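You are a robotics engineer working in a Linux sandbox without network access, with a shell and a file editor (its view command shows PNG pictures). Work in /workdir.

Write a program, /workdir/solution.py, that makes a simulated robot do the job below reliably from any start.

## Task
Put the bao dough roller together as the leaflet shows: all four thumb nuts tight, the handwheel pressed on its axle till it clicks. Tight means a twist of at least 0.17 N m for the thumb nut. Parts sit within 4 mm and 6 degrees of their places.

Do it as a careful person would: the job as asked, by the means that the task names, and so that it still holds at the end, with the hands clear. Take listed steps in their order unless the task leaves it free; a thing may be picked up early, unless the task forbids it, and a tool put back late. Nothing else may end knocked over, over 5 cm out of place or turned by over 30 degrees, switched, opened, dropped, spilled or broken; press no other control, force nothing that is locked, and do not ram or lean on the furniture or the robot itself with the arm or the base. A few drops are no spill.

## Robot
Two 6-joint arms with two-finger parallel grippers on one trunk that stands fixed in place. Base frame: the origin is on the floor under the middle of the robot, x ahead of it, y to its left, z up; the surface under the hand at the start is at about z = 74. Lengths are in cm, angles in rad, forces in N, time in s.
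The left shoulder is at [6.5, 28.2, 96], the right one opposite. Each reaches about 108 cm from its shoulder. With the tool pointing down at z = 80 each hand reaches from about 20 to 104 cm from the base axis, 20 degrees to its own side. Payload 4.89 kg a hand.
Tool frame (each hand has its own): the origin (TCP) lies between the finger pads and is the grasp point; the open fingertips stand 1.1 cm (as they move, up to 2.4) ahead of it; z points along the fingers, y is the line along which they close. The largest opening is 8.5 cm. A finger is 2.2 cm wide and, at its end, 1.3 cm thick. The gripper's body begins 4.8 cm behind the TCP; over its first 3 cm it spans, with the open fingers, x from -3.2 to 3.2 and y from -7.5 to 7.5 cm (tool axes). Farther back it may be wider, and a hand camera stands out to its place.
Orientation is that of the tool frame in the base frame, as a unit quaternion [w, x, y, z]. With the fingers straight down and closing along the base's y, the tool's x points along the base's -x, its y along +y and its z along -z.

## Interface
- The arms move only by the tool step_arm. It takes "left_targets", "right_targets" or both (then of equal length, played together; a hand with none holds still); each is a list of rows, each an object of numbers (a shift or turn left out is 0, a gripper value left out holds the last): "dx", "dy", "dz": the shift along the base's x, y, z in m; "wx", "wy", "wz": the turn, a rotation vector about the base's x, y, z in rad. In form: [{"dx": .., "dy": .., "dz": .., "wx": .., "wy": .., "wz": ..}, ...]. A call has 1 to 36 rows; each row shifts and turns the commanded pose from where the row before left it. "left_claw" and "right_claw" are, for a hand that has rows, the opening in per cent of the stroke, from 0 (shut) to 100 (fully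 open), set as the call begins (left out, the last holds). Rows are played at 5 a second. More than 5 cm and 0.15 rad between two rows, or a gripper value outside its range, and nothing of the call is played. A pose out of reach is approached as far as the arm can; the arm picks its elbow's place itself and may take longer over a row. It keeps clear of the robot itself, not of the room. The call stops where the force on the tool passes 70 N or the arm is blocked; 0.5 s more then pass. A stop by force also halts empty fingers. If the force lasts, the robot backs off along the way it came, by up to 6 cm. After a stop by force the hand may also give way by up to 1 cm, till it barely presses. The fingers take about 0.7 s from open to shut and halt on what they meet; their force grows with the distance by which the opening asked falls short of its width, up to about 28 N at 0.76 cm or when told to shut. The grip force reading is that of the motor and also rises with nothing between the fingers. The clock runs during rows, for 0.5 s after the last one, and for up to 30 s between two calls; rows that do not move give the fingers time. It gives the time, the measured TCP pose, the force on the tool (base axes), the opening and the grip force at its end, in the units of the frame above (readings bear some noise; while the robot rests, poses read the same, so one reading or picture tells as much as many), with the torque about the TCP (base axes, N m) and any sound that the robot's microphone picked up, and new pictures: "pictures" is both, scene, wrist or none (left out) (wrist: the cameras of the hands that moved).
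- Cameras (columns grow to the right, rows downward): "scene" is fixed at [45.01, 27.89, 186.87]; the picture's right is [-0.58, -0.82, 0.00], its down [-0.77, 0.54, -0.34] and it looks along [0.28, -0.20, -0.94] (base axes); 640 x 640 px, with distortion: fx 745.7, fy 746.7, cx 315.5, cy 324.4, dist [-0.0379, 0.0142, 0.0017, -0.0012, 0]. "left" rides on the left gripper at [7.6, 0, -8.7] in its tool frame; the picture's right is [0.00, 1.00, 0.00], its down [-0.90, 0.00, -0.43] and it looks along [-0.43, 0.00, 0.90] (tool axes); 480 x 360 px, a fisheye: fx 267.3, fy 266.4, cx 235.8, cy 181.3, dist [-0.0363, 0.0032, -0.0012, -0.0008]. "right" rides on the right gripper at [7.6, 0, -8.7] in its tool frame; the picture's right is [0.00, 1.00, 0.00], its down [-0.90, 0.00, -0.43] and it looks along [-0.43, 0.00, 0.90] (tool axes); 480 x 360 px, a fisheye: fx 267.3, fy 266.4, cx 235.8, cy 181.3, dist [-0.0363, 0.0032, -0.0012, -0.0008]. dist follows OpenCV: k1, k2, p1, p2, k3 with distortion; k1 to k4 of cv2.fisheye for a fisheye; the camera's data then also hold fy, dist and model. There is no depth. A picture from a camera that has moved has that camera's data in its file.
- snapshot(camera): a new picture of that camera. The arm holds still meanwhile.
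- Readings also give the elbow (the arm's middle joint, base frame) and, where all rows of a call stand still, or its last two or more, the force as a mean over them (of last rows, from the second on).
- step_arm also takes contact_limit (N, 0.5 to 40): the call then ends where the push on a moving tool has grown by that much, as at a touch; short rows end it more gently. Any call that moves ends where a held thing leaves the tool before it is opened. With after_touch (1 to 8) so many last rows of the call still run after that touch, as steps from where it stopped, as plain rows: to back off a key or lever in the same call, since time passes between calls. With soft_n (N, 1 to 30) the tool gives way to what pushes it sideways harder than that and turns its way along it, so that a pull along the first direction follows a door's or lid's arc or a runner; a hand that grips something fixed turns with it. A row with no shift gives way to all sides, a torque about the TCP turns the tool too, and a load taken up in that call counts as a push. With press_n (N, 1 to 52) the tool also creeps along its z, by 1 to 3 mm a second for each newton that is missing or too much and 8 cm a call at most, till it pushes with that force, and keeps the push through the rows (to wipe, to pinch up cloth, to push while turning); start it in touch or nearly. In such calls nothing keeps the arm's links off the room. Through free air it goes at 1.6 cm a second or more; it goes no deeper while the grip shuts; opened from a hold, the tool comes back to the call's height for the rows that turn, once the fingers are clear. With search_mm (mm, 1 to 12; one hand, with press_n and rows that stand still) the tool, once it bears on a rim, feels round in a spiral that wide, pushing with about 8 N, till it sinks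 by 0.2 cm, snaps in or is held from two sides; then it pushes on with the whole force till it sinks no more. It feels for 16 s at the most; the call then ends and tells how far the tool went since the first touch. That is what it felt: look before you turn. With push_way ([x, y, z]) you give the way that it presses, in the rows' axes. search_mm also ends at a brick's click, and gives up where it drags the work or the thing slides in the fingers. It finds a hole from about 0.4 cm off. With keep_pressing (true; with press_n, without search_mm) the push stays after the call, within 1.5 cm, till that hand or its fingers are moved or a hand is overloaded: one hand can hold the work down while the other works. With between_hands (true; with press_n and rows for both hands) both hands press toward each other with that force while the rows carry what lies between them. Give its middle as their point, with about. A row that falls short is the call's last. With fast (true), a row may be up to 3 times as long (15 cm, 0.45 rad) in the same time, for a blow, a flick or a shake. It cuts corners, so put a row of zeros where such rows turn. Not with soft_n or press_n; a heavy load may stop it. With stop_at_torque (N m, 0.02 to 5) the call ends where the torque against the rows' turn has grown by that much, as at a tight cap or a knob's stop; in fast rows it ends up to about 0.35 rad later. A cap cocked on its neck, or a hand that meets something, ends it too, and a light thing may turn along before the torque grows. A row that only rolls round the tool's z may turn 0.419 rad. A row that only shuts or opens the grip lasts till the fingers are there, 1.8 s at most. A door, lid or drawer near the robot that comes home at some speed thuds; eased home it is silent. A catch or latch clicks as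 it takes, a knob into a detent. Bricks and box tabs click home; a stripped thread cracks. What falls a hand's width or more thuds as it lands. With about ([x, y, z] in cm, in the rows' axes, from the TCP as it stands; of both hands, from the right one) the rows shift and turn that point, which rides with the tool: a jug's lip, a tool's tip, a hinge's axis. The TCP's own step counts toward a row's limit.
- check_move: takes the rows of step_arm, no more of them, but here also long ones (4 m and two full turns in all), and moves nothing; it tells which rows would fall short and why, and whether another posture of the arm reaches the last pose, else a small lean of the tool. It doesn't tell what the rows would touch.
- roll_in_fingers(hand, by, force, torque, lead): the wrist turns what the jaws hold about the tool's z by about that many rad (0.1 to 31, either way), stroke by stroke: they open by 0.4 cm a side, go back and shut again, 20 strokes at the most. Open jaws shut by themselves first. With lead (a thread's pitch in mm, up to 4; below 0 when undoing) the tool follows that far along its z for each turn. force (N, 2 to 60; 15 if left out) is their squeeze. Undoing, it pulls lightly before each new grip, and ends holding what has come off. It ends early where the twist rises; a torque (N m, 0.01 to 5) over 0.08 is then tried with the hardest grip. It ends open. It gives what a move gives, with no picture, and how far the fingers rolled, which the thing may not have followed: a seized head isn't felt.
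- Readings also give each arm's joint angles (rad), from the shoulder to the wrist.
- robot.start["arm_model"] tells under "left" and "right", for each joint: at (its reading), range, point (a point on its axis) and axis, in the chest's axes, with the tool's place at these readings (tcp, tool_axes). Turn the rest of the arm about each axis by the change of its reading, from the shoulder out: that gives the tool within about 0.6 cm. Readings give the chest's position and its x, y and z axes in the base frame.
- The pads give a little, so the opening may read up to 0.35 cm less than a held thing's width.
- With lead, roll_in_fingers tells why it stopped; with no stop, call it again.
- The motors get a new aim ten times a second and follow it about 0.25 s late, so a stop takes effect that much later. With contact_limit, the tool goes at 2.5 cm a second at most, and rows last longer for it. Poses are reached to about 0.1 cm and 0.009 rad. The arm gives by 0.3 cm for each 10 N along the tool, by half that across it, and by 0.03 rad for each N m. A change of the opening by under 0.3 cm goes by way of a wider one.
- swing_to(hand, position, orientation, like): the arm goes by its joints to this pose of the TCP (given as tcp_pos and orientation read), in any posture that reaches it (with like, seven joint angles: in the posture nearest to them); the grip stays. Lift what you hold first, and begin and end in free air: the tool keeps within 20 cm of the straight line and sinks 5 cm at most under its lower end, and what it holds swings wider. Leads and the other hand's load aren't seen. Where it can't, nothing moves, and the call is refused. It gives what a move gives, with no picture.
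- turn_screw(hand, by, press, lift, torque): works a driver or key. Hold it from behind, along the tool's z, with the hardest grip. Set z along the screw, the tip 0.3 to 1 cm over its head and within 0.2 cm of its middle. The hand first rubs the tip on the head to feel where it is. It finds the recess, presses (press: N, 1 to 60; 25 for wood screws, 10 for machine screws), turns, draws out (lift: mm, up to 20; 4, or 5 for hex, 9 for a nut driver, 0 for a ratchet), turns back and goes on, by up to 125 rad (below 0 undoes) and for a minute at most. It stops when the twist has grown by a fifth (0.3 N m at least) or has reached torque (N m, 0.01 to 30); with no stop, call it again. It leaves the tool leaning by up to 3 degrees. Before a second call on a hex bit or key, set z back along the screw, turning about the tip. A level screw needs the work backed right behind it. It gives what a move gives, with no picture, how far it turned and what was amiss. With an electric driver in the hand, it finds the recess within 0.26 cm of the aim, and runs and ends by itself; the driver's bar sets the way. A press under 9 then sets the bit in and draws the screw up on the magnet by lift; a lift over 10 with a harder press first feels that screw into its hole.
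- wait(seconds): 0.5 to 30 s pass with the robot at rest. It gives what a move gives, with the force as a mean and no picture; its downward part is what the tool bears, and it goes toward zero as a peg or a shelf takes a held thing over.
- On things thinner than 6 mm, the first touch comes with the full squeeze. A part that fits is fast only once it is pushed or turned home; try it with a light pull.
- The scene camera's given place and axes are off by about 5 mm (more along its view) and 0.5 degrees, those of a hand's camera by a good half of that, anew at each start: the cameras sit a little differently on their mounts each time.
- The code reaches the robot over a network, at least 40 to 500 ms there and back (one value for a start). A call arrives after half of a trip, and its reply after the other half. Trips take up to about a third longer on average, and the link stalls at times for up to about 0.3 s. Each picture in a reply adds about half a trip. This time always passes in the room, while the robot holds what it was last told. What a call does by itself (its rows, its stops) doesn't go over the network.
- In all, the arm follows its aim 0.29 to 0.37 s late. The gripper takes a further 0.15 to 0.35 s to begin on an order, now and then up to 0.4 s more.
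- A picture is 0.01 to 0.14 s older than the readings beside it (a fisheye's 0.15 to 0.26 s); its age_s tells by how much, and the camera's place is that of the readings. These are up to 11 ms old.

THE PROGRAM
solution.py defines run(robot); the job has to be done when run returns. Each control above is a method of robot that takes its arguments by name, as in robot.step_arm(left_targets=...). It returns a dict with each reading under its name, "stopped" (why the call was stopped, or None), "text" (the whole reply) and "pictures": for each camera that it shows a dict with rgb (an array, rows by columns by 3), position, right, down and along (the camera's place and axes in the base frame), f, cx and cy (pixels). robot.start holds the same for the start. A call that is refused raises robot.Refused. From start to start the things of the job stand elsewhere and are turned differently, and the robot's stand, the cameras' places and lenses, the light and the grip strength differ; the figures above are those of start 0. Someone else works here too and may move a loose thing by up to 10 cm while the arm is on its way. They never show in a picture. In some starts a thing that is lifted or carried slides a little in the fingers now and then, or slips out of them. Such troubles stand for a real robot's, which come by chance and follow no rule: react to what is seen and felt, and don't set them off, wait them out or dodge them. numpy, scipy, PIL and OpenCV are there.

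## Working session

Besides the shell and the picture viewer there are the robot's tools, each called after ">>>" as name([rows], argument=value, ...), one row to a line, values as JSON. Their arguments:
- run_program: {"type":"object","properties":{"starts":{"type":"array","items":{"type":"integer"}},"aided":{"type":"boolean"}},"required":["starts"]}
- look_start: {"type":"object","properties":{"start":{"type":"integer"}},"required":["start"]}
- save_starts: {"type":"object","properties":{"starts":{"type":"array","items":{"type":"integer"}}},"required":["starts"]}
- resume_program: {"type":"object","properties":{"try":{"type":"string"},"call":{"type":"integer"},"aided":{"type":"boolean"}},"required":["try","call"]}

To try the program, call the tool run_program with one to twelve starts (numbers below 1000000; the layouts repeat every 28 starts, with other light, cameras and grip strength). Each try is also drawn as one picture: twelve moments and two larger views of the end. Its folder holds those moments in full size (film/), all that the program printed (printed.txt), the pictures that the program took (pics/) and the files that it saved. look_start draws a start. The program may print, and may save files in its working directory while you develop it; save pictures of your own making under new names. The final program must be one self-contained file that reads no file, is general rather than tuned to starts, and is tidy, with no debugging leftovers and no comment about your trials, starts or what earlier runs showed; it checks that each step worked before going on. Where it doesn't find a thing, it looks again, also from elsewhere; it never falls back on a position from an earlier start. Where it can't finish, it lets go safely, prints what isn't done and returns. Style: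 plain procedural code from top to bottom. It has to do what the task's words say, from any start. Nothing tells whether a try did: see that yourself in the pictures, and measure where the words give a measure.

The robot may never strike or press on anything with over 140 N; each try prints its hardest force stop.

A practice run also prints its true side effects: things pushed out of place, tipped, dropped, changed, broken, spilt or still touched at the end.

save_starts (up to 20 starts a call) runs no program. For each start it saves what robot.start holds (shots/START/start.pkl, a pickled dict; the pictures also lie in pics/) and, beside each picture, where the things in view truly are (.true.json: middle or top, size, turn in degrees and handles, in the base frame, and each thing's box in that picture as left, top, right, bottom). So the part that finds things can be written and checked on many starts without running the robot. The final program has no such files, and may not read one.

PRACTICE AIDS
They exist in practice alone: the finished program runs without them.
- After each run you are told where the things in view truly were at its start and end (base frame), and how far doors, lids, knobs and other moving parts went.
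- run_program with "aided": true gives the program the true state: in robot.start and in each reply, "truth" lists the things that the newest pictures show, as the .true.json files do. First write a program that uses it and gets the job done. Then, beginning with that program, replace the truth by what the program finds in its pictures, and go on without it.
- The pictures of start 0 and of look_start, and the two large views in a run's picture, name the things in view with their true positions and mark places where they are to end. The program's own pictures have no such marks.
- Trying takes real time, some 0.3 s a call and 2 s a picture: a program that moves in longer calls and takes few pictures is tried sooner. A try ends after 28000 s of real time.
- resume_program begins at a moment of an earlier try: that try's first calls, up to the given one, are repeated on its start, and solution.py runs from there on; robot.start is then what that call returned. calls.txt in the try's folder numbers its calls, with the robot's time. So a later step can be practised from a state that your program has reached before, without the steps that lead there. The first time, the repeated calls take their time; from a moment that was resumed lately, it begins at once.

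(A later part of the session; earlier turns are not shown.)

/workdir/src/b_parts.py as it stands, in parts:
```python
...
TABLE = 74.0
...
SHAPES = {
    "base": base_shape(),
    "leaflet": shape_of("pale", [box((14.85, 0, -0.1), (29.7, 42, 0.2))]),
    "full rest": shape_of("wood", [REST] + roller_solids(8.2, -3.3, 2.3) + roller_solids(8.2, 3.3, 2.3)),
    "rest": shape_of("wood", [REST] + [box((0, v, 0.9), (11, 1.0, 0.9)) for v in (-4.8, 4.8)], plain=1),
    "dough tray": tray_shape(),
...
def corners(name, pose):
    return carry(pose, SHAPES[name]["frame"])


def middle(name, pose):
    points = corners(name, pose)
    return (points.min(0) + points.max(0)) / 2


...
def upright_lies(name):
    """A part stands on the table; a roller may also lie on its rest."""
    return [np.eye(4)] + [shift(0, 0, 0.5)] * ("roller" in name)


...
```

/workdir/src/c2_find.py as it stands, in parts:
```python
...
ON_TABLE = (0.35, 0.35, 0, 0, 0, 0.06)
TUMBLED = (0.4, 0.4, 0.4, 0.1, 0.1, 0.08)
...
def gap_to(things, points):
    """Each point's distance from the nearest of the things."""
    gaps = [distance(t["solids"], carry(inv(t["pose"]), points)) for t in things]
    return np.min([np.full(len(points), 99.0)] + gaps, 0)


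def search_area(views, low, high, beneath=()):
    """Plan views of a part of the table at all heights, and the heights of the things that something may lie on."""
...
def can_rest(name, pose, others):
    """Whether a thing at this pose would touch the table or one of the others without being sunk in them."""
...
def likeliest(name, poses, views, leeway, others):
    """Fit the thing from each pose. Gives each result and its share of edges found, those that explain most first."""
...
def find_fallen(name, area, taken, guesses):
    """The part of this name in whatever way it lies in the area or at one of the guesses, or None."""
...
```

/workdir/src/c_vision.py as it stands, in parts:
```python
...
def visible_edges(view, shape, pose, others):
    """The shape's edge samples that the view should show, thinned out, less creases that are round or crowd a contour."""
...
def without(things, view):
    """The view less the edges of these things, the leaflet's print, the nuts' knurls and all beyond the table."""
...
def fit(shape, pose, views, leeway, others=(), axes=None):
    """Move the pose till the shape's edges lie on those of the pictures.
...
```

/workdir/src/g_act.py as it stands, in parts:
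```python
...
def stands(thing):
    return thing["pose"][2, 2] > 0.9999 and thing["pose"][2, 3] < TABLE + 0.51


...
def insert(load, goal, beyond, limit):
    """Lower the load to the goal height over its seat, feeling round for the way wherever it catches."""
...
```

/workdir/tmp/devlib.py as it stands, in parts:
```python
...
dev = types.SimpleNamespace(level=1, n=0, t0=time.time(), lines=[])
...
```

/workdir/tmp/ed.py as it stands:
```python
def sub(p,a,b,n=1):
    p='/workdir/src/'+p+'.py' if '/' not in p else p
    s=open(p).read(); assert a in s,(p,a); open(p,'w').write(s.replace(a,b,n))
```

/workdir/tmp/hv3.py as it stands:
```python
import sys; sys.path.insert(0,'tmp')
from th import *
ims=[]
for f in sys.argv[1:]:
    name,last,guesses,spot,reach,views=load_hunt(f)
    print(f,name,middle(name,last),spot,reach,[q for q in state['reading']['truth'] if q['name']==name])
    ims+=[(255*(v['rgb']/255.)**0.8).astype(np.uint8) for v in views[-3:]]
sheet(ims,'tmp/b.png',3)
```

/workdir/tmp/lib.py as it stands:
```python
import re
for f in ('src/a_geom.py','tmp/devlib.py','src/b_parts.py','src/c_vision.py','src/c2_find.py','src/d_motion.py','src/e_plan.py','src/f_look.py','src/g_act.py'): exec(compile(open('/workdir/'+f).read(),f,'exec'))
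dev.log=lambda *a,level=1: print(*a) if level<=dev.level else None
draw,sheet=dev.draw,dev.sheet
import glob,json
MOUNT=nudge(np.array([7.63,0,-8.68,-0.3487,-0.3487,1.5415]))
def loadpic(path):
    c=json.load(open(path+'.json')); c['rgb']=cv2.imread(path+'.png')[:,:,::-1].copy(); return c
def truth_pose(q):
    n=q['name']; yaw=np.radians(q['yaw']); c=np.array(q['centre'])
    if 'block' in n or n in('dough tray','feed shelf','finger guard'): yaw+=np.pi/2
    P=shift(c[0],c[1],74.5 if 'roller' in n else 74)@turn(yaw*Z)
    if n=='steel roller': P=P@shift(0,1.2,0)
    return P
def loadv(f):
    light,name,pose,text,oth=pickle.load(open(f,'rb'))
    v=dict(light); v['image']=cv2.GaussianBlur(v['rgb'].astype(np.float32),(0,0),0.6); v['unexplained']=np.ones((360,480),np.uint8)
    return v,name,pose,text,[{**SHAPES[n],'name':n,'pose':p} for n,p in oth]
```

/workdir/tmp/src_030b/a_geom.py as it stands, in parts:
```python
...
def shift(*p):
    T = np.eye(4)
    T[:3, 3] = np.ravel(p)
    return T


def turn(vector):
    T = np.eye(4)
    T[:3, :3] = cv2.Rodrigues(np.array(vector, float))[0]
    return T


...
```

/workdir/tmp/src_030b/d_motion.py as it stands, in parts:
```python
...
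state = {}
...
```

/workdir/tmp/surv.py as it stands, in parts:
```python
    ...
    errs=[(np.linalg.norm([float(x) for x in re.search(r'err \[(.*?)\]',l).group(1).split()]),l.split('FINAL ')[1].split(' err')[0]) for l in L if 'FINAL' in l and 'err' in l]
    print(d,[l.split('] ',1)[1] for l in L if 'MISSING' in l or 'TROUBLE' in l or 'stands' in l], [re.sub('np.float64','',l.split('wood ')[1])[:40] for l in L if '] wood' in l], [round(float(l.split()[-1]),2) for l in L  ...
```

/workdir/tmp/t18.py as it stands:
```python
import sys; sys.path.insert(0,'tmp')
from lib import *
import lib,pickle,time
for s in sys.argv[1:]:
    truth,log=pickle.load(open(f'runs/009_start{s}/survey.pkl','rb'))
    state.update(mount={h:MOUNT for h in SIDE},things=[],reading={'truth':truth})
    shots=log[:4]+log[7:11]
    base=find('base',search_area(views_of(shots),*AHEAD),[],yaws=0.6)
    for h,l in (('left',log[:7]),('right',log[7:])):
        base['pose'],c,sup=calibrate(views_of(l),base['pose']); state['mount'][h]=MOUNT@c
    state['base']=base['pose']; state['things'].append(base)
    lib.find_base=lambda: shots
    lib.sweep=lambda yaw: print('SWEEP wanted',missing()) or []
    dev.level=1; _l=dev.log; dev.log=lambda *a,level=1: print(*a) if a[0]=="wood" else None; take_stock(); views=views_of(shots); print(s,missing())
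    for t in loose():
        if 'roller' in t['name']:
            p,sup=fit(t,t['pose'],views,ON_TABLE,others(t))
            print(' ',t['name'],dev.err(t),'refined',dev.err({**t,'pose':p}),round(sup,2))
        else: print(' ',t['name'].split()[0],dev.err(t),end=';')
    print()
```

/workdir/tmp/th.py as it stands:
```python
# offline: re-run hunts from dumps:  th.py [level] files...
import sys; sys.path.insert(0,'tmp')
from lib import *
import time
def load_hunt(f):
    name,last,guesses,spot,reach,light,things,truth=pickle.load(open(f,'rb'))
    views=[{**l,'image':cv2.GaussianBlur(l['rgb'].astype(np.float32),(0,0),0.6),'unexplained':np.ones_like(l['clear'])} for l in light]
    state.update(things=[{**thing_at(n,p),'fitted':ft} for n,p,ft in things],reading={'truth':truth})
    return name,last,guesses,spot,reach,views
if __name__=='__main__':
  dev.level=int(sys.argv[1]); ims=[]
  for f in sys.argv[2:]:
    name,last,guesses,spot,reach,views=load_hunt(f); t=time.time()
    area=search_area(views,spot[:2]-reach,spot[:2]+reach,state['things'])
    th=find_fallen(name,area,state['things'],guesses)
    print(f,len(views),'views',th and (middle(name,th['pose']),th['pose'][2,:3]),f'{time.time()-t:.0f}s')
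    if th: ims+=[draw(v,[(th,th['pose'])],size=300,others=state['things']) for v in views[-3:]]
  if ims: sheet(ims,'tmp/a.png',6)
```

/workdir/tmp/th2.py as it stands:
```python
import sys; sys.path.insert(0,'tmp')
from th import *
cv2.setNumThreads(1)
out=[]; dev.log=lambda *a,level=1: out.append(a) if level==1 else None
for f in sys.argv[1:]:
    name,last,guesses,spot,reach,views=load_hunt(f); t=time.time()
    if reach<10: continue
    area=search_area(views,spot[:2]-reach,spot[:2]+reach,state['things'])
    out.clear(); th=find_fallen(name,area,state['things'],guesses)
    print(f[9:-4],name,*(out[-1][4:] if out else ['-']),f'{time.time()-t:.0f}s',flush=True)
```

```bash
cat /tmp/bash_jobs.1000/69f47f20e2ff/stdout | sed 's/_start/ /; s/  */ /g'; cat /tmp/bash_jobs.1000/69f47f20e2ff/stderr
```

```text
028 4/h0385 black block [-0.007 -1. -0.004] 0.78 err [-0.01 0.05 0.08] tilt 90 mine 90 15s
028 4/h0404 black block [-0.015 0.004 1. ] 0.87 err [0. 0.01 0.07] tilt 0 mine 0 14s
030 43/h0303 black block [-0. -0.016 1. ] 0.83 err [0.05 0. 0.13] tilt 0 mine 0 25s
030 46/h0305 black block [ 0.005 -0.012 -1. ] 0.81 err [-0.04 -0.05 0.13] tilt 180 mine 179 12s
030 46/h0345 black block [0.013 1. 0.025] 0.86 err [0. 0.02 0.09] tilt 90 mine 89 12s
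030 46/h0364 black block [0.011 0.004 1. ] 0.86 err [ 0.04 -0.02 0.1 ] tilt 0 mine 0 14s
030 47/h0299 black block [-0.012 -1. -0.016] 0.79 err [-0.03 -0.01 0.04] tilt 90 mine 91 11s
030 47/h0319 black block [ 0.005 -0.042 0.999] 0.83 err [-0.03 -0.07 0.06] tilt 0 mine 0 10s
030 51/h0081 black block [-0.007 -0.005 -1. ] 0.0 err [ 0.43 -0.81 -1.6 ] tilt 90 mine None 6s
030 51/h0363 black block [ 0.007 -0.004 1. ] 0.89 err [ 0.03 0.01 -0.02] tilt 0 mine 0 10s
028 10/h0151 brass block [-0.002 -1. 0.012] 0.8 err [ 0.02 -0.03 0.02] tilt 90 mine 89 15s
028 10/h0171 brass block [ 0. -0.001 1. ] 0.77 err [0.04 0.06 0.08] tilt 0 mine 0 17s
028 6/h0183 brass block [ 0.008 -0.96 -0.279] 0.66 err [-0.03 -0.11 0.28] tilt 90 mine 106 14s
028 6/h0202 brass block [ 0.005 -1. 0.001] 0.79 err [ 0.07 -0.03 0.04] tilt 90 mine 90 13s
028 6/h0221 brass block [0.004 0.011 1. ] 0.77 err [0.04 0.04 0.11] tilt 0 mine 0 13s
028 6/h0268 brass block [-0.006 0.004 1. ] 0.77 err [-0.02 -0.03 0.13] tilt 0 mine 0 12s
030 43/h0131 brass block [-0.006 0.008 1. ] 0.81 err [0.05 0.01 0.13] tilt 0 mine 0 19s
030 46/h0090 brass block [-0.002 -0.014 1. ] 0.78 err [-0.04 0.08 0.1 ] tilt 0 mine 0 21s
030 46/h0135 brass block [-0.006 -0.027 1. ] 0.76 err [-0.02 -0.01 0.12] tilt 0 mine 0 17s
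030 46/h0162 brass block [-0.013 -0. 1. ] 0.72 err [0.03 0.04 0.12] tilt 0 mine 0 23s
028 10/h0041 dough tray [-0.079 0.009 0.997] 0.71 err [ 0.04 -0.01 -0.06] tilt 0 mine 5 20s
028 10/h0074 dough tray [-0.108 -0.004 0.994] 0.68 err [-0.07 0.04 0.06] tilt 0 mine 6 21s
028 12/h0081 dough tray [0.048 0.028 0.998] 0.68 err [ 0.01 0.05 -0.17] tilt 0 mine 3 29s
028 12/h0180 dough tray [-0.071 -0.024 0.997] 0.63 err [ 0.02 0.05 -0.14] tilt 0 mine 4 30s
028 12/h0208 dough tray [-0.415 0.001 0.91 ] 0.69 err [ 0.08 -0.19 0.14] tilt 24 mine 24 30s
028 12/h0319 dough tray [-0.037 -0.048 0.998] 0.62 err [ 0.02 -0.08 -0.09] tilt 0 mine 3 29s
028 4/h0041 dough tray [0.003 0.006 1. ] 0.61 err [0.09 0.05 0.08] tilt 0 mine 0 26s
028 6/h0057 dough tray [-0.056 0.005 0.998] 0.69 err [ 0.01 -0.02 -0. ] tilt 0 mine 3 20s
030 47/h0034 dough tray [0.032 0.009 0.999] 0.63 err [ 0.13 -0. -0.24] tilt 0 mine 0 15s
030 47/h0062 dough tray [-0.075 0.069 0.995] 0.63 err [ 0.04 -0.01 -0.06] tilt 4 mine 6 16s
030 47/h0081 dough tray [-0.012 -0.018 1. ] 0.65 err [ 0.03 -0.05 -0.14] tilt 0 mine 0 15s
030 49/h0083 dough tray [ 0.031 -0.026 0.999] 0.62 err [ 0.07 0.06 -0.24] tilt 0 mine 2 16s
030 49/h0111 dough tray [-0.204 0.012 0.979] 0.68 err [ 0.08 -0.04 -0.03] tilt 10 mine 12 15s
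030 49/h0130 dough tray [ 0.053 -0.029 0.998] 0.64 err [ 0.06 0. -0.15] tilt 0 mine 3 25s
030 52/h0034 dough tray [-0.02 -0.021 1. ] 0.77 err [-0.01 0.02 -0.07] tilt 0 mine 0 15s
030 52/h0075 dough tray [0.305 0.037 0.952] 0.63 err [ 0.08 -0.09 -0.1 ] tilt 20 mine 18 17s
030 52/h0094 dough tray [ 0.108 0.016 -0.994] 0.72 err [ 0.07 -0.13 0.02] tilt 0 mine 174 15s
028 2/h0060 feed shelf [ 1. -0.009 0.02 ] 0.6 err [-0.08 -0.01 0.02] tilt 90 mine 89 42s
028 6/h0105 feed shelf [ 0.098 -0.194 0.976] 0.75 err [ 0. -0.05 -0.08] tilt 12 mine 13 29s
028 6/h0124 feed shelf [-0.055 0.001 0.999] 0.7 err [-0.04 0.12 -0.07] tilt 0 mine 3 27s
028 8/h0069 feed shelf [0.686 0.011 0.728] 0.71 err [-0.07 0.1 0.03] tilt 41 mine 43 56s
030 43/h0073 feed shelf [ 0.028 -0.072 -0.997] 0.74 err [0.05 0.01 0.1 ] tilt 176 mine 176 59s
030 43/h0093 feed shelf [0. 0.002 1. ] 0.73 err [-0. -0.03 0.12] tilt 0 mine 0 62s
030 47/h0126 feed shelf [-0.029 0.027 0.999] 0.65 err [-0.01 -0.05 -0.17] tilt 0 mine 2 27s
030 49/h0176 feed shelf [-0.52 -0.599 0.609] 0.77 err [-0.03 0.01 0.03] tilt 52 mine 52 26s
030 51/h0074 feed shelf [ 0.031 0.004 -1. ] 0.75 err [-0.02 0.06 0.16] tilt 180 mine 178 24s
030 51/h0134 feed shelf [-0.016 0.031 0.999] 0.74 err [-0.02 -0.05 -0.2 ] tilt 0 mine 2 28s
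030 52/h0140 feed shelf [-1. 0.015 -0.022] 0.59 err [ 0.01 0.1 -0.37] tilt 90 mine 91 26s
030 43/h0369 finger guard [-0.321 -0.206 -0.925] 0.57 err [ 0.6 -0.21 -1.23] tilt 22 mine 158 51s
030 46/h0411 finger guard [0.047 0. 0.999] 0.79 err [-0. 0.04 0.07] tilt 3 mine 0 58s
030 47/h0384 finger guard [-0.007 0.116 0.993] 0.77 err [ 0.07 -0.04 0.06] tilt 7 mine 7 28s
030 47/h0431 finger guard [0.045 0.087 0.995] 0.81 err [-0.06 0.02 0.06] tilt 5 mine 6 37s
030 51/h0441 finger guard [-0.231 0.005 0.973] 0.74 err [-0.03 -0.02 0.17] tilt 12 mine 13 27s
030 51/h0461 finger guard [-0.004 0.001 1. ] 0.8 err [-0.01 -0.02 0.05] tilt 0 mine 0 30s
030 46/h0684 handwheel [ 0.017 -0.155 0.988] 0.66 err [-0.12 0.19 0.03] tilt 0 mine 9 21s
028 4/h0300 steel roller [0.002 0.089 0.996] 0.75 err [0. 0.03 0.07] tilt 95 mine 5 10s
028 4/h0319 steel roller [0.029 0.004 1. ] 0.63 err [-0.07 -0.05 0.21] tilt 90 mine 0 7s
028 4/h0354 steel roller [-0.016 -0. 1. ] 0.74 err [-0.01 0.03 0.1 ] tilt 90 mine 1 11s
028 10/h0371 thumb nut [0.002 1. 0.015] 0.64 err [ 0.02 -0.03 0.21] tilt 90 mine 89 5s
028 10/h0391 thumb nut [-0.01 0.018 1. ] 0.82 err [ 0.04 -0.02 0.08] tilt 0 mine 0 6s
028 10/h0491 thumb nut [ 0.011 -0.082 0.997] 0.73 err [ 0.08 -0.05 -0.08] tilt 170 mine 0 5s
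028 10/h0511 thumb nut [0.001 1. 0.009] 0.7 err [0.03 0.05 0.18] tilt 90 mine 90 5s
028 10/h0535 thumb nut [ 0.001 -1. -0.009] 0.74 err [ 0.08 -0.1 0.05] tilt 90 mine 91 4s
028 10/h0559 thumb nut [ 0.001 -1. 0.008] 0.63 err [0.08 0.07 0.15] tilt 90 mine 90 5s
028 4/h0501 thumb nut [-0.002 0.004 -1. ] 0.0 err [ -0.33 5.87 -11.3 ] tilt 0 mine None 3s
028 4/h0520 thumb nut [-0.027 -0.014 1. ] 0.72 err [-0.06 0.04 0.04] tilt 0 mine 0 3s
028 4/h0576 thumb nut [ 0.045 -0.136 0.99 ] 0.74 err [ 0.04 -0.11 0.1 ] tilt 0 mine 0 4s
030 46/h0509 thumb nut [-0.012 0.024 1. ] 0.73 err [-0. 0.06 0.11] tilt 0 mine 2 3s
030 46/h0528 thumb nut [-0.017 0.027 0.999] 0.86 err [0.06 0.02 0.02] tilt 0 mine 0 4s
030 46/h0627 thumb nut [-0.002 0.015 1. ] 0.84 err [-0.03 0.03 0.13] tilt 0 mine 0 3s
030 47/h0390 thumb nut [ 0. -0. 1.] 0.0 err [-0.02 -0.07 0. ] tilt 0 mine None 2s
030 51/h0631 thumb nut [ 0.008 -0.024 1. ] 0.76 err [0.02 0.04 0.06] tilt 0 mine 0 3s
028 4/h0235 white block [-0.014 1. -0.001] 0.71 err [0. 0. 0.08] tilt 90 mine 90 14s
028 4/h0254 white block [ 0.001 -0.01 1. ] 0.76 err [-0.02 0.01 0.06] tilt 0 mine 0 19s
030 43/h0236 white block [-0.005 -0.032 0.999] 0.69 err [-0.09 0.02 0.07] tilt 0 mine 0 25s
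030 51/h0237 white block [0.001 1. 0.007] 0.8 err [-0.04 -0.04 0.04] tilt 90 mine 90 12s
030 51/h0273 white block [ 0.001 -0.007 1. ] 0.83 err [-0. -0.02 0.03] tilt 0 mine 0 11s
028 11/h0117 wooden roller [-0.079 0.001 0.997] 0.63 err [0.07 0.12 0.1 ] tilt 90 mine 0 4s
028 4/h0141 wooden roller [0.149 0.007 0.989] 0.65 err [-0.04 0.04 0.15] tilt 90 mine 9 5s
```

```bash
cd /workdir; python3 tmp/hv3.py runs/028_start4/h0501.pkl | cut -c1-700; python3 tmp/th.py 2 runs/028_start4/h0501.pkl | cut -c1-120 | tail -45; grep -n -E "c49[0-9]|c50[0-9]" runs/028_start4/log.txt | cut -c1-170
```

```text
runs/028_start4/h0501.pkl thumb nut [71.869 19.173 88.18 ] [71.869 19.173 76.   ] 14 [{'name': 'thumb nut', 'centre': [93.5, -0.8, 74.7], 'size': [2.2, 2.1, 1.4], 'yaw': -133.0, 'tilt': 0, 'foot_top_z': [74.0, 75.4]}, {'name': 'thumb nut', 'centre': [91.6, 34.6, 74.7], 'size': [2.2, 2.1, 1.4], 'yaw': 4.0, 'tilt': 0, 'foot_top_z': [74.0, 75.4]}, {'name': 'thumb nut', 'centre': [86.0, -9.5, 74.7], 'size': [2.2, 2.1, 1.4], 'yaw': 40.0, 'tilt': 0, 'foot_top_z': [74.0, 75.4]}, {'name': 'thumb nut', 'centre': [72.2, 13.3, 84.9], 'size': [2.2, 2.1, 1.4], 'yaw': 80.0, 'tilt': 0, 'foot_top_z': [84.2, 85.6]}]
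      tried thumb nut [71.997 19.083 88.113] [-0.01 -0.    1.  ] 0.0 89 -27
      tried thumb nut [71.816 19.194 87.501] [-0.002 -0.004  1.   ] 0.0 86 -26
      tried thumb nut [71.873 19.219 86.549] [-0.004 -0.004  1.   ] 0.01 74 -21
      tried thumb nut [71.929 19.13  85.838] [-0.007  0.015  1.   ] 0.18 71 -9
      tried thumb nut [71.931 19.223 84.947] [-0.014 -0.004  1.   ] 0.15 45 -7
      tried thumb nut [71.833 19.034 84.176] [ 0.005 -0.002  1.   ] 0.0 27 -8
      tried thumb nut [71.869 19.173 83.38 ] [-0.002 -0.004  1.   ] 0.0 8 -2
      tried thumb nut [71.869 19.173 82.58 ] [-0.002 -0.004  1.   ] 0.0 1 0
      tried thumb nut [71.869 19.173 81.78 ] [-0.002 -0.004  1.   ] 0.0 1 0
      tried thumb nut [71.869 19.173 80.98 ] [-0.002 -0.004  1.   ] 0.0 4 -1
      tried thumb nut [71.869 19.173 80.18 ] [-0.002 -0.004  1.   ] 0.0 5 -2
      tried thumb nut [71.869 19.173 79.38 ] [-0.002 -0.004  1.   ] 0.0 6 -2
      tried thumb nut [71.869 19.173 78.58 ] [-0.002 -0.004  1.   ] 0.0 5 -2
      tried thumb nut [71.869 19.173 77.78 ] [-0.002 -0.004  1.   ] 0.0 8 -2
      tried thumb nut [72.499 19.455 77.451] [0.005 0.098 0.995] 0.0 10 -3
      tried thumb nut [71.916 19.124 76.12 ] [-0.007 -0.001  1.   ] 0.0 8 -2
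      tried thumb nut [71.869 19.173 75.38 ] [-0.002 -0.004  1.   ] 0.0 6 -2
      tried thumb nut [71.869 19.173 74.58 ] [-0.002 -0.004  1.   ] 0.0 3 -1
      tried thumb nut [71.869 19.173 82.58 ] [-0.002 -0.004  1.   ] 0.0 1 0
      tried thumb nut [71.869 19.171 82.58 ] [-0.002  0.004 -1.   ] 0.0 2 -1
      tried thumb nut [71.88  19.178 82.58 ] [ 0.002 -0.004 -1.   ] 0.0 2 -1
      tried thumb nut [71.879 19.179 82.58 ] [0.002 0.004 1.   ] 0.0 1 0
      tried thumb nut [71.871 19.168 81.62 ] [-0.002  0.004 -1.   ] 0.0 2 -1
      tried thumb nut [71.869 19.173 81.78 ] [-0.002 -0.004  1.   ] 0.0 1 0
      tried thumb nut [71.869 19.171 81.78 ] [-0.002  0.004 -1.   ] 0.0 2 -1
      tried thumb nut [71.88  19.178 81.78 ] [ 0.002 -0.004 -1.   ] 0.0 2 -1
      tried thumb nut [71.879 19.179 81.78 ] [0.002 0.004 1.   ] 0.0 1 0
      tried thumb nut [71.871 19.168 80.82 ] [-0.002  0.004 -1.   ] 0.0 9 -3
      tried thumb nut [71.869 19.173 74.58 ] [-0.002 -0.004  1.   ] 0.0 3 -1
      tried thumb nut [71.869 19.171 74.58 ] [-0.002  0.004 -1.   ] 0.0 1 0
      tried thumb nut [71.88  19.178 74.58 ] [ 0.002 -0.004 -1.   ] 0.0 1 0
      tried thumb nut [71.879 19.179 74.58 ] [0.002 0.004 1.   ] 0.0 4 -1
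      tried thumb nut [71.871 19.168 73.62 ] [-0.002  0.004 -1.   ] 0.0 0 0
    fallen thumb nut [71.871 19.168 73.62 ] up [-0.002  0.004 -1.   ] 0.0 err [ -0.33   5.87 -11.3 ] tilt 0
runs/028_start4/h0501.pkl 3 views None 3s
237:[ 1851.8 c501]     fallen thumb nut [72.24  13.3   84.954] up [-0.024  0.015  1.   ] 0.74 err [ 0.04 -0.    0.07] tilt 0
238:[ 1878.1 c504]     fallen thumb nut [72.25  13.337 84.964] up [0.044 0.01  0.999] 0.76 err [0.06 0.04 0.08] tilt 0
239:[ 1878.1 c504] STEP thumb nut [72.291 13.332 84.282]
240:[ 1878.1 c504]   plan righting left tilt 0 width 2.2 gap 2.9 drop 0 seat [73.    31.996 74.   ] up [0. 0. 1.] cost 1.74
241:[ 1905.3 c506]     sight thumb nut [72.197 13.348 84.282] off 0.096 support 0.8 err [-0.03  0.05  0.08] tilt 0
242:[ 1909.2 c507]     sight thumb nut [72.185 13.34  84.282] off 0.015 support 0.72 err [-0.05  0.04  0.08] tilt 0
```

View /workdir/tmp/b.png

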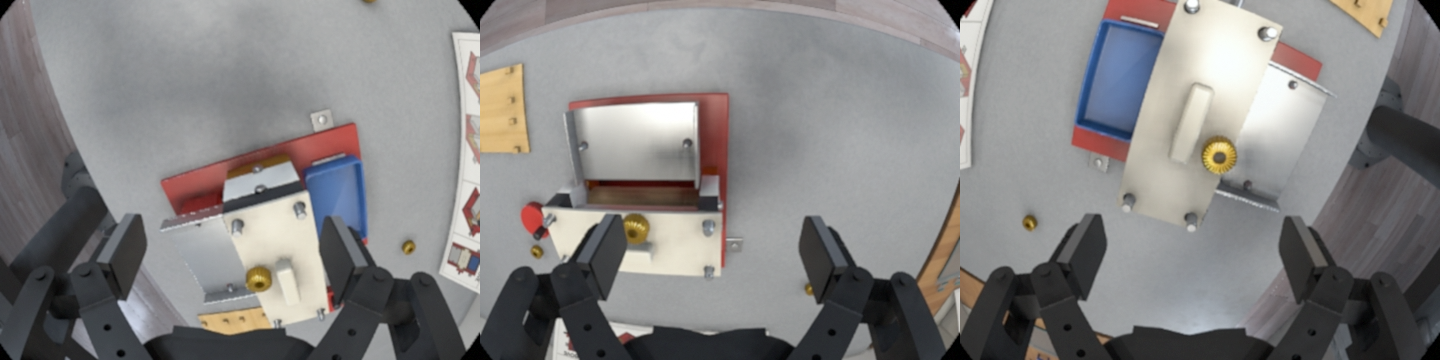

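```bash
cd /workdir; cd tmp; python3 - <<'E'
from ed import sub
sub('c_vision','''        edges = visible_edges(view, thing, thing["pose"], ())
''','''        edges = visible_edges(view, thing, thing["pose"], [t for t in things if t is not thing])
''')
E
cd ..; export OMP_NUM_THREADS=1 OPENBLAS_NUM_THREADS=1; (python3 tmp/th2.py runs/028_start4/h0501.pkl runs/030_start43/h0369.pkl runs/030_start46/h0509.pkl runs/030_start46/h0305.pkl > tmp/o1.txt 2>&1 & python3 tmp/th2.py runs/030_start52/h0140.pkl runs/030_start52/h0094.pkl runs/030_start49/h0176.pkl > tmp/o2.txt 2>&1; wait); cat tmp/o1.txt tmp/o2.txt;  (python3 tmp/th5.py 0 2 close > tmp/o1.txt 2>&1 & python3 tmp/th5.py 1 2 close > tmp/o2.txt 2>&1; wait); cat tmp/o1.txt tmp/o2.txt | sort -k2,3 | sed 's/_start/ /; s/  */ /g' > tmp/l.txt
```

```text
start4/h0501 thumb nut [ 0.019 -0.045  0.999] 0.73 err [ 0.06 -0.01  0.06] tilt 0 4s
start43/h0369 finger guard [-0.32   0.208  0.924] 0.56 err [0.03 0.   0.23] tilt 22 31s
start46/h0509 thumb nut [-0.002  0.045  0.999] 0.7 err [0.02 0.04 0.09] tilt 0 5s
start46/h0305 black block [-0.008  0.013 -1.   ] 0.79 err [-0.04 -0.05  0.12] tilt 180 18s
start52/h0140 feed shelf [-1.     0.015 -0.022] 0.59 err [ 0.01  0.1  -0.37] tilt 90 26s
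start52/h0094 dough tray [ 0.108  0.016 -0.994] 0.72 err [ 0.07 -0.13  0.02] tilt 0 19s
start49/h0176 feed shelf [-0.52  -0.599  0.609] 0.77 err [-0.03  0.01  0.03] tilt 52 48s
Still running in the background as job /tmp/bash_jobs.1000/814ecce56602 (pid 3704).
```

```bash
cd /workdir; python3 - <<'E'
import re,numpy as np,collections
S=collections.defaultdict(list)
for l in open('tmp/l.txt'):
    m=re.search(r'^\S+ \S+ (.*?) \[.*?\] ([\d.]+) err \[(.*?)\] tilt (\d+) mine (\w+)',l)
    if not m: print('??',l,end=''); continue
    e=np.array(m[3].split(),float); t=int(m[4]); 
    ok=m[5]!='None' and np.abs(e).max()<0.25 and ('roller' in m[1] or abs(t-int(m[5]))<3)
    if ok: S[m[1]].append(float(m[2]))
    else: print(l,end='')
for k,v in S.items(): print(k,len(v),min(v),max(v))
E
export OMP_NUM_THREADS=1 OPENBLAS_NUM_THREADS=1; (python3 tmp/t18.py 3 7 13 > tmp/o1.txt 2>&1 & python3 tmp/t18.py 19 22 27 > tmp/o2.txt 2>&1; wait); cat tmp/o1.txt tmp/o2.txt | sed 's/np.float64//g; s/ tilt [0-9]*//g; s/err//g; s/  */ /g' | cut -c1-420
```

```text
028 6/h0186 brass block [ 0.003 0.747 -0.665] 0.48 err [ 0.64 -0.53 0.59] tilt 90 mine 132 17s
028 10/h0044 dough tray [ 0.061 -0.02 0.998] 0.63 err [ 0.03 -0.03 -0.08] tilt 0 mine 4 20s
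028 10/h0077 dough tray [-0.009 -0.022 1. ] 0.74 err [-0.02 -0.04 -0.37] tilt 0 mine 1 20s
028 12/h0084 dough tray [0.046 0.029 0.999] 0.67 err [ 0.02 0.05 -0.18] tilt 0 mine 3 15s
028 12/h0183 dough tray [0.057 0.01 0.998] 0.6 err [ 0.03 0.04 -0.04] tilt 0 mine 3 18s
028 12/h0322 dough tray [0.046 0.022 0.999] 0.63 err [ 0.04 -0.01 0.04] tilt 0 mine 3 19s
030 49/h0086 dough tray [-0.048 -0.018 0.999] 0.59 err [ 0.05 -0.01 -0.16] tilt 0 mine 3 22s
030 49/h0133 dough tray [-0.067 0.011 0.998] 0.62 err [ 0.04 -0.03 -0. ] tilt 0 mine 4 21s
030 46/h0414 finger guard [0.043 0.001 0.999] 0.75 err [0. 0.03 0.05] tilt 3 mine 0 20s
028 10/h0494 thumb nut [-0.092 0.089 -0.992] 0.74 err [ 0.08 -0.01 0.05] tilt 170 mine 173 5s
028 4/h0504 thumb nut [0.051 0.008 0.999] 0.77 err [0.06 0.03 0.08] tilt 0 mine 3 5s
black block 10 0.75 0.84
brass block 9 0.76 0.8
dough tray 10 0.56 0.72
feed shelf 7 0.63 0.7
finger guard 4 0.73 0.77
handwheel 1 0.68 0.68
steel roller 3 0.62 0.75
thumb nut 11 0.68 0.82
white block 5 0.7 0.81
wooden roller 2 0.62 0.67
wood [(0.9409), (0.0)]
3 []
 wooden roller [ 0.15 -0.13 -0. ] refined [-0.02 -0.07 -0. ] 0.51
 steel roller [ 0.1 -0.13 0. ] refined [ 0.08 -0.06 0. ] 0.67
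 finger [0.1 0.04 0. ]; feed [ 0.02 0.09 -0. ]; dough [-0.13 -0.05 -0. ]; handwheel [ 0.09 -0. -0. ]; brass [-0.02 -0. 0. ]; white [0.05 0.03 0. ]; black [-0.02 0.05 0. ]; brass [-0.01 0.09 0. ]; white [-0.01 -0.02 0. ]; black [-0.02 0.01 0. ]; thumb [0.04 0.01 0. ]; thumb [ 0.05 -0.05 0. ]; thumb [ 0.05 -0.05 0. ]; thumb [0.05 0.06 0. ];
wood [(0.9668), (0.0)]
7 []
 wooden roller [ 0.02 -0.17 -0. ] refined [ 0.01 -0.19 -0. ] 0.59
 steel roller [-0.02 -0.16 0. ] refined [-0.04 -0.09 0. ] 0.56
 finger [-0.04 -0.08 0. ]; feed [ 0.02 -0.01 0. ]; dough [ 0.06 -0.15 -0. ]; handwheel [ 0.02 -0.02 -0. ]; brass [-0.06 0.03 0. ]; white [ 0.04 -0.03 0. ]; black [0.01 0.06 0. ]; brass [0.01 0.03 0. ]; white [0.04 0.06 0. ]; black [0.02 0.02 0. ]; thumb [-0.01 0. 0. ]; thumb [-0.05 0.01 -0. ]; thumb [-0.02 -0.08 -0. ]; thumb [-0.03 -0.01 -0. ];
wood [(0.9184), (0.0)]
13 []
 wooden roller [ 0.08 -0.08 -0. ] refined [ 0.06 -0.07 -0. ] 0.78
 steel roller [ 0.02 -0.02 0. ] refined [0.04 0.17 0. ] 0.63
 finger [-0.06 -0.01 0. ]; feed [ 0.05 -0.05 -0. ]; dough [0.16 0.08 0. ]; handwheel [-0.01 -0.05 0. ]; brass [ 0.03 -0.03 0. ]; white [0. 0. 0.]; black [0.03 0.01 0. ]; brass [0.03 0.02 0. ]; white [0.06 0.05 0. ]; black [0.06 0.02 0. ]; thumb [0.06 0.03 0. ]; thumb [-0.09 0.01 0. ]; thumb [ 0.02 -0.07 0. ]; thumb [-0.07 -0.05 0. ];
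wood [(0.9361), (0.0)]
19 []
 wooden roller [ 0.03 -0.05 -0. ] refined [-0.13 0.17 -0. ] 0.5
 steel roller [-0.02 -0.02 -0. ] refined [-0.02 -0.02 -0. ] 0.73
 finger [ 0.08 -0.02 0. ]; feed [ 0.11 -0.01 0. ]; dough [-0.13 -0.07 -0. ]; handwheel [ 0.1 -0.04 0. ]; brass [0.11 0.02 0. ]; white [0.11 0.01 0. ]; black [ 0.06 -0.01 0. ]; brass [0.02 0.05 0. ]; white [-0.02 0.05 0. ]; black [0.04 0.05 0. ]; thumb [ 0.04 -0.09 0. ]; thumb [0.02 0.03 0. ]; thumb [-0.02 -0.09 0. ]; thumb [0.05 0.02 0. ];
wood [(0.709), (0.0)]
22 []
 wooden roller [0.13 0.09 0. ] refined [0.15 0.1 0. ] 0.54
 steel roller [ 0.06 0.09 -0. ] refined [ 0.06 0.09 -0. ] 0.64
 finger [ 0.06 -0.05 0. ]; feed [ 0.05 -0.08 -0. ]; dough [ 0.07 -0.1 0. ]; handwheel [ 0.01 -0. 0. ]; brass [ 0.04 -0.01 0. ]; white [-0.01 -0.01 0. ]; black [ 0.05 -0. 0. ]; brass [ 0.03 -0.08 0. ]; white [0.04 0.04 0. ]; black [0.08 0.05 0. ]; thumb [ 0.01 -0.03 0. ]; thumb [ 0.02 -0.04 0. ]; thumb [0.05 0.02 0. ]; thumb [0.08 0.03 0. ];
wood [(0.9044), (0.0)]
27 []
 wooden roller [ 0.06 0.06 -0. ] refined [-0.06 0.02 -0. ] 0.48
 steel roller [0.07 0.06 0. ] refined [0.07 0.05 0. ] 0.63
 finger [ 0.08 -0.04 -0. ]; feed [0.1 0.04 0. ]; dough [ 0.02 -0. -0. ]; handwheel [ 0. -0.11 0. ]; brass [0. 0.04 0. ]; white [ 0.03 -0.01 0. ]; black [0.06 0.09 0. ]; brass [ 0.02 0.01 -0. ]; white [ 0.12 -0.01 0. ]; black [0.08 0.06 0. ]; thumb [ 0.04 -0.08 -0. ]; thumb [ 0.04 -0.04 0. ]; thumb [ 0.05 -0.07 0. ]; thumb [-0.02 -0.08 0. ];
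```

```bash
cd /workdir; cd tmp; python3 - <<'E'
from ed import sub
sub('c2_find','''    for lie in upright_lies(name):
        level = shift(*pose[:2, 3], TABLE) @ turn(np.arctan2(pose[1, 0], pose[0, 0]) * Z) @ lie
        if np.abs(corners(name, pose) - corners(name, level))[:, 2].max() < 0.33:
            pose = fit(SHAPES[name], level, views, ON_TABLE, taken)[0]
            break
''','''    level = shift(*pose[:2, 3], TABLE) @ turn(np.arctan2(pose[1, 0], pose[0, 0]) * Z)
    level, level_support = likeliest(name, [level @ lie for lie in upright_lies(name)], views, ON_TABLE, taken)[0]
    off = np.abs(corners(name, pose) - corners(name, level))[:, 2].max()
    dev.log("    level", round(off, 2), round(level_support, 2), level=1.5)  #dev
    if off < 0.33 or (off < 0.9 and level_support > support - 0.1):
        pose = level
''')
E
cd ..; export OMP_NUM_THREADS=1 OPENBLAS_NUM_THREADS=1; (python3 - > tmp/o1.txt 2>&1 <<'E' &
import sys; sys.path.insert(0,'tmp')
from th import *
dev.level=1.5
for f in '028_start10/h0044 028_start10/h0077 028_start12/h0084 028_start12/h0183 028_start12/h0322 030_start49/h0086 030_start49/h0133 030_start47/h0065 030_start47/h0434 028_start4/h0504'.split():
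    name,last,guesses,spot,reach,views=load_hunt('runs/'+f+'.pkl')
    th=find_fallen(name,search_area(views,spot[:2]-reach,spot[:2]+reach,state['things']),state['things'],guesses); print(f,stands(th),dev.err(th))
E
python3 tmp/th.py 2 runs/028_start6/h0186.pkl > tmp/o2.txt; python3 tmp/hv3.py runs/028_start6/h0183.pkl runs/028_start6/h0186.pkl; wait); cat tmp/o1.txt; sort -k11 -n tmp/o2.txt | awk '{print $NF, $0}' | sort -n | tail -12 | cut -c1-130; grep -E "c18[36]\]" runs/028_start6/log.txt
```

```text
runs/028_start6/h0183.pkl brass block [75.362  5.145 88.95 ] [75.362  5.145 76.   ] 14 [{'name': 'brass block', 'centre': [77.0, 11.0, 74.8], 'size': [1.6, 6.6, 2.6], 'yaw': -92.0, 'tilt': 90, 'foot_top_z': [74.0, 75.6]}, {'name': 'brass block', 'centre': [63.7, 29.4, 75.3], 'size': [1.6, 6.6, 2.6], 'yaw': 87.0, 'tilt': 0, 'foot_top_z': [74.0, 76.6]}]
runs/028_start6/h0186.pkl brass block [75.362  5.145 88.95 ] [77.001 10.972 74.868] 3 [{'name': 'brass block', 'centre': [77.0, 11.0, 74.8], 'size': [1.6, 6.6, 2.6], 'yaw': -92.0, 'tilt': 90, 'foot_top_z': [74.0, 75.6]}, {'name': 'brass block', 'centre': [63.7, 29.4, 75.3], 'size': [1.6, 6.6, 2.6], 'yaw': 87.0, 'tilt': 0, 'foot_top_z': [74.0, 76.6]}]
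    fallen dough tray [93.921 12.165 75.037] up [ 0.061 -0.02   0.998] 0.63 err [ 0.03 -0.03 -0.08] tilt 0
    level 0.55 0.6
028_start10/h0044 True err [ 0.02 -0.01  0.  ] tilt 0
    fallen dough tray [81.877 -2.945 75.539] up [-0.009 -0.022  1.   ] 0.74 err [-0.02 -0.04 -0.37] tilt 0
    level 0.57 0.0
028_start10/h0077 False err [-0.02 -0.04 -0.37] tilt 0
    fallen dough tray [82.124  2.053 75.733] up [0.046 0.029 0.999] 0.67 err [ 0.02  0.05 -0.18] tilt 0
    level 0.92 0.0
028_start12/h0084 False err [ 0.02  0.05 -0.18] tilt 0
    fallen dough tray [73.029 40.135 75.072] up [0.057 0.01  0.998] 0.6 err [ 0.03  0.04 -0.04] tilt 0
    level 0.42 0.54
028_start12/h0183 True err [ 0.03 -0.01  0.  ] tilt 0
    fallen dough tray [ 60.74  -37.914  75.152] up [0.046 0.022 0.999] 0.63 err [ 0.04 -0.01  0.04] tilt 0
    level 0.47 0.53
028_start12/h0322 False err [ 0.04 -0.01  0.2 ] tilt 0
    fallen dough tray [91.151 21.586 74.951] up [-0.048 -0.018  0.999] 0.59 err [ 0.05 -0.01 -0.16] tilt 0
    level 0.45 0.53
030_start49/h0086 True err [0.02 0.03 0.  ] tilt 0
    fallen dough tray [91.239 23.881 75.114] up [-0.067  0.011  0.998] 0.62 err [ 0.04 -0.03 -0.  ] tilt 0
    level 0.49 0.54
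030_start49/h0133 True err [ 0.03 -0.01  0.  ] tilt 0
    fallen dough tray [96.367 18.409 75.64 ] up [ 0.002 -0.067  0.998] 0.61 err [-0.04  0.01  0.12] tilt 4
    level 0.69 0.44
030_start47/h0065 False err [-0.04  0.01 -0.09] tilt 4
    fallen finger guard [ 90.981 -26.006  75.535] up [-0.034 -0.087  0.996] 0.77 err [-0.05  0.02  0.07] tilt 5
    level 1.61 0.38
030_start47/h0434 False err [-0.05  0.02 -0.  ] tilt 5
    fallen thumb nut [72.252 13.336 84.967] up [0.051 0.008 0.999] 0.77 err [0.06 0.03 0.08] tilt 0
    level 10.34 0.0
028_start4/h0504 False err [0.06 0.03 0.08] tilt 0
32       tried brass block [76.886 10.684 75.708] [-0.34   0.916 -0.211] 0.38 397 32
34       tried brass block [77.044 11.239 75.538] [-0.049  0.595 -0.802] 0.39 381 34
35       tried brass block [77.071 11.18  75.269] [ 0.005  0.713 -0.701] 0.39 377 35
37       tried brass block [77.06  11.229 75.549] [ 0.053 -0.597 -0.801] 0.4 388 37
40       tried brass block [77.764 10.272 75.449] [-0.33  -0.944 -0.012] 0.4 401 40
44       tried brass block [77.082 11.204 75.557] [-0.056  0.591 -0.804] 0.41 387 44
45       tried brass block [77.62  10.469 75.405] [-0.011  0.743  0.67 ] 0.41 419 45
48       tried brass block [77.634 10.473 75.397] [-0.006  0.747  0.664] 0.42 412 48
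51       tried brass block [77.634 10.471 75.398] [ 0.006 -0.746  0.666] 0.42 414 51
69       tried brass block [77.643 10.475 75.384] [-0.003 -0.746 -0.666] 0.48 382 69
70       tried brass block [77.644 10.473 75.386] [ 0.003  0.747 -0.665] 0.48 384 70
90     fallen brass block [77.644 10.473 75.386] up [ 0.003  0.747 -0.665] 0.48 err [ 0.64 -0.53  0.59] tilt 90
[  760.0 c183]     fallen brass block [77.001 10.972 74.868] up [-0.001  1.     0.024] 0.63 err [ 0.   -0.03  0.07] tilt 90
[  799.4 c186]     fallen brass block [76.997 10.954 74.875] up [-0.     1.     0.024] 0.67 err [-0.   -0.05  0.08] tilt 90
[  799.4 c186] STEP brass block [77.484 12.159 74.844]
[  799.4 c186]   plan righting left tilt 0 width 2.6 gap 4.4 drop 0 seat [73.    39.073 75.316] up [-0.214  0.797  0.565] cost 6.95
```

View /workdir/tmp/b.png

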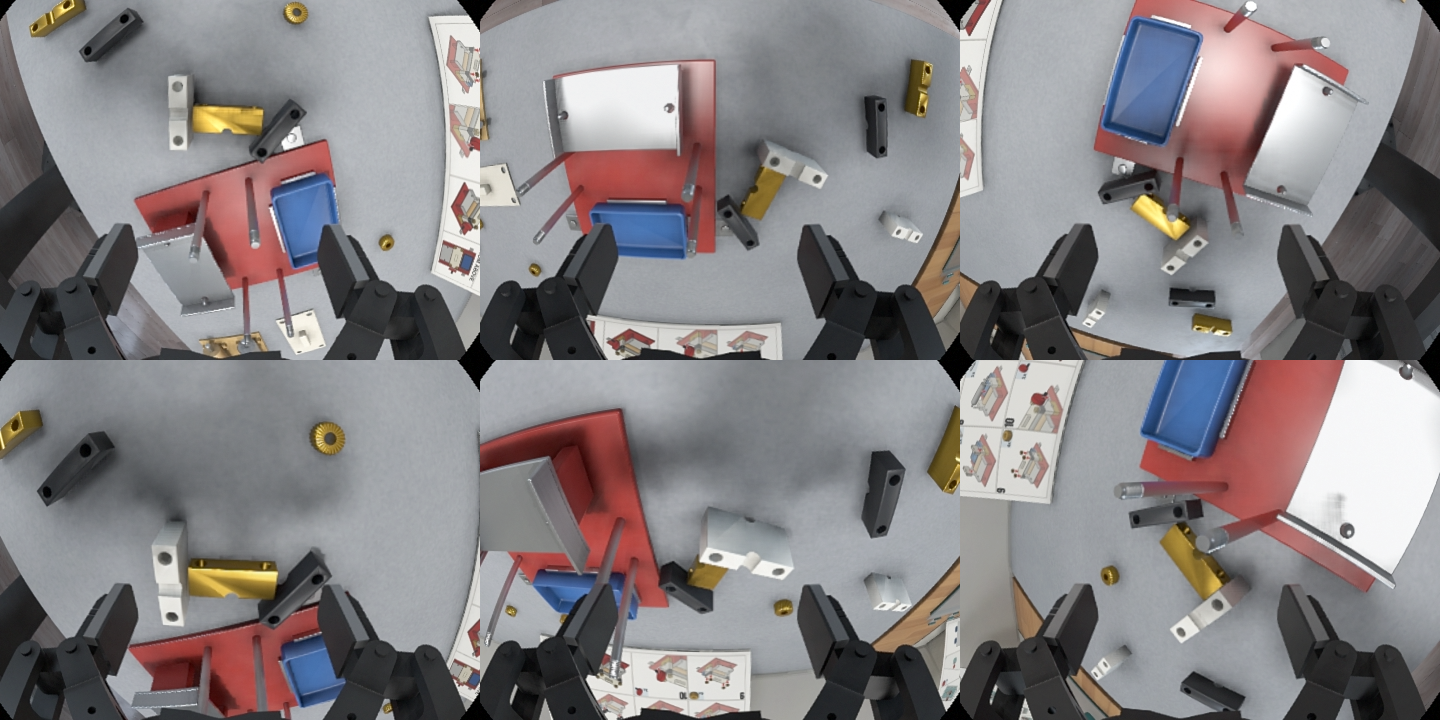

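```bash
cd /workdir; sed -i 's/level_support > support - 0.1)/level_support > support - 0.15)/' src/c2_find.py; head -3 tmp/o2.txt | cut -c1-130; python3 - <<'E'
import sys; sys.path.insert(0,'tmp')
from th import *
name,last,guesses,spot,reach,views=load_hunt('runs/028_start6/h0186.pkl')
V=[without(state['things'],v) for v in views]; g=guesses[0]
for vv in (views,V):
  p,s=fit(SHAPES[name],g,vv,TUMBLED,state['things'],shift(middle(name,g))); print(s,middle(name,p),p[2,:3],can_rest(name,p,state['things']))
  p,s=fit(SHAPES[name],g,vv,0.1*np.array(TUMBLED),state['things'],shift(middle(name,g))); print(s,middle(name,p),p[2,:3],can_rest(name,p,state['things']))
sheet([draw(v,[(SHAPES[name],g)],size=300,others=state['things']) for v in V],'tmp/a.png',6)
E
```

```text
      tried brass block [76.993 10.953 74.872] [0.001 1.    0.024] 0.0 331 -99
      tried brass block [76.992 10.952 74.876] [0.002 1.    0.026] 0.0 329 -99
      tried brass block [76.98  10.954 74.888] [-0.007  0.988  0.152] 0.0 355 -106
0.7657333603858797 [76.992 10.957 74.87 ] [0.002 1.    0.02 ] False
0.7760226198105786 [76.994 10.958 74.87 ] [0.    1.    0.023] False
0.7831655200797163 [76.993 10.953 74.872] [0.001 1.    0.024] False
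0.7851366299797901 [76.995 10.956 74.871] [-0.001  1.     0.024] False
```

View /workdir/tmp/a.png

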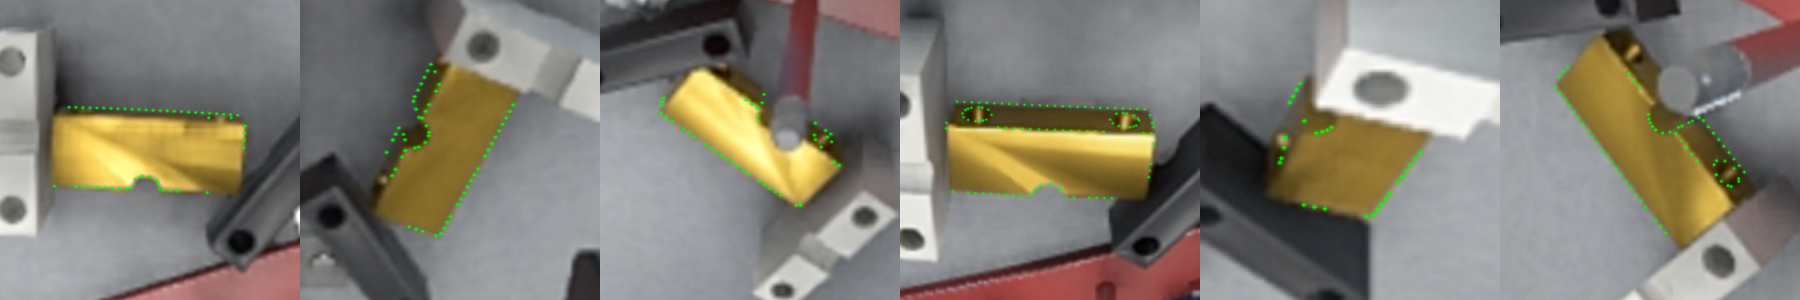

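```bash
cd /workdir; python3 - <<'E'
import sys; sys.path.insert(0,'tmp')
from th import *
name,last,guesses,spot,reach,views=load_hunt('runs/028_start6/h0186.pkl')
g=guesses[0]; P=corners(name,g)+0.25*Z
print(P[:,2].min()-TABLE)
for t in state['things']:
    gp=gap_to([t],P)
    if gp.min()<2: print(t['name'],middle(t['name'],t['pose']),t['pose'][:3,0],np.mean(gp==0))
print([(q['name'],q['centre'],q['yaw']) for q in state['reading']['truth'] if 'block' in q['name']])
E
```

```text
0.28375784126225767
base [74.802 -2.965 79.724] [ 1.    -0.002 -0.   ] 0.0
white block [73.568 13.437 76.   ] [ 0.321  0.947 -0.   ] 0.14285714285714285
black block [80.709  8.688 75.2  ] [ 0.954  0.299 -0.   ] 0.11904761904761904
[('brass block', [77.0, 11.0, 74.8], -92.0), ('brass block', [63.7, 29.4, 75.3], 87.0), ('white block', [82.5, 31.7, 76.0], -18.0), ('white block', [73.4, 13.4, 76.0], -21.0), ('black block', [69.1, 23.5, 75.2], 103.0), ('black block', [81.1, 8.5, 75.2], 124.0)]
```

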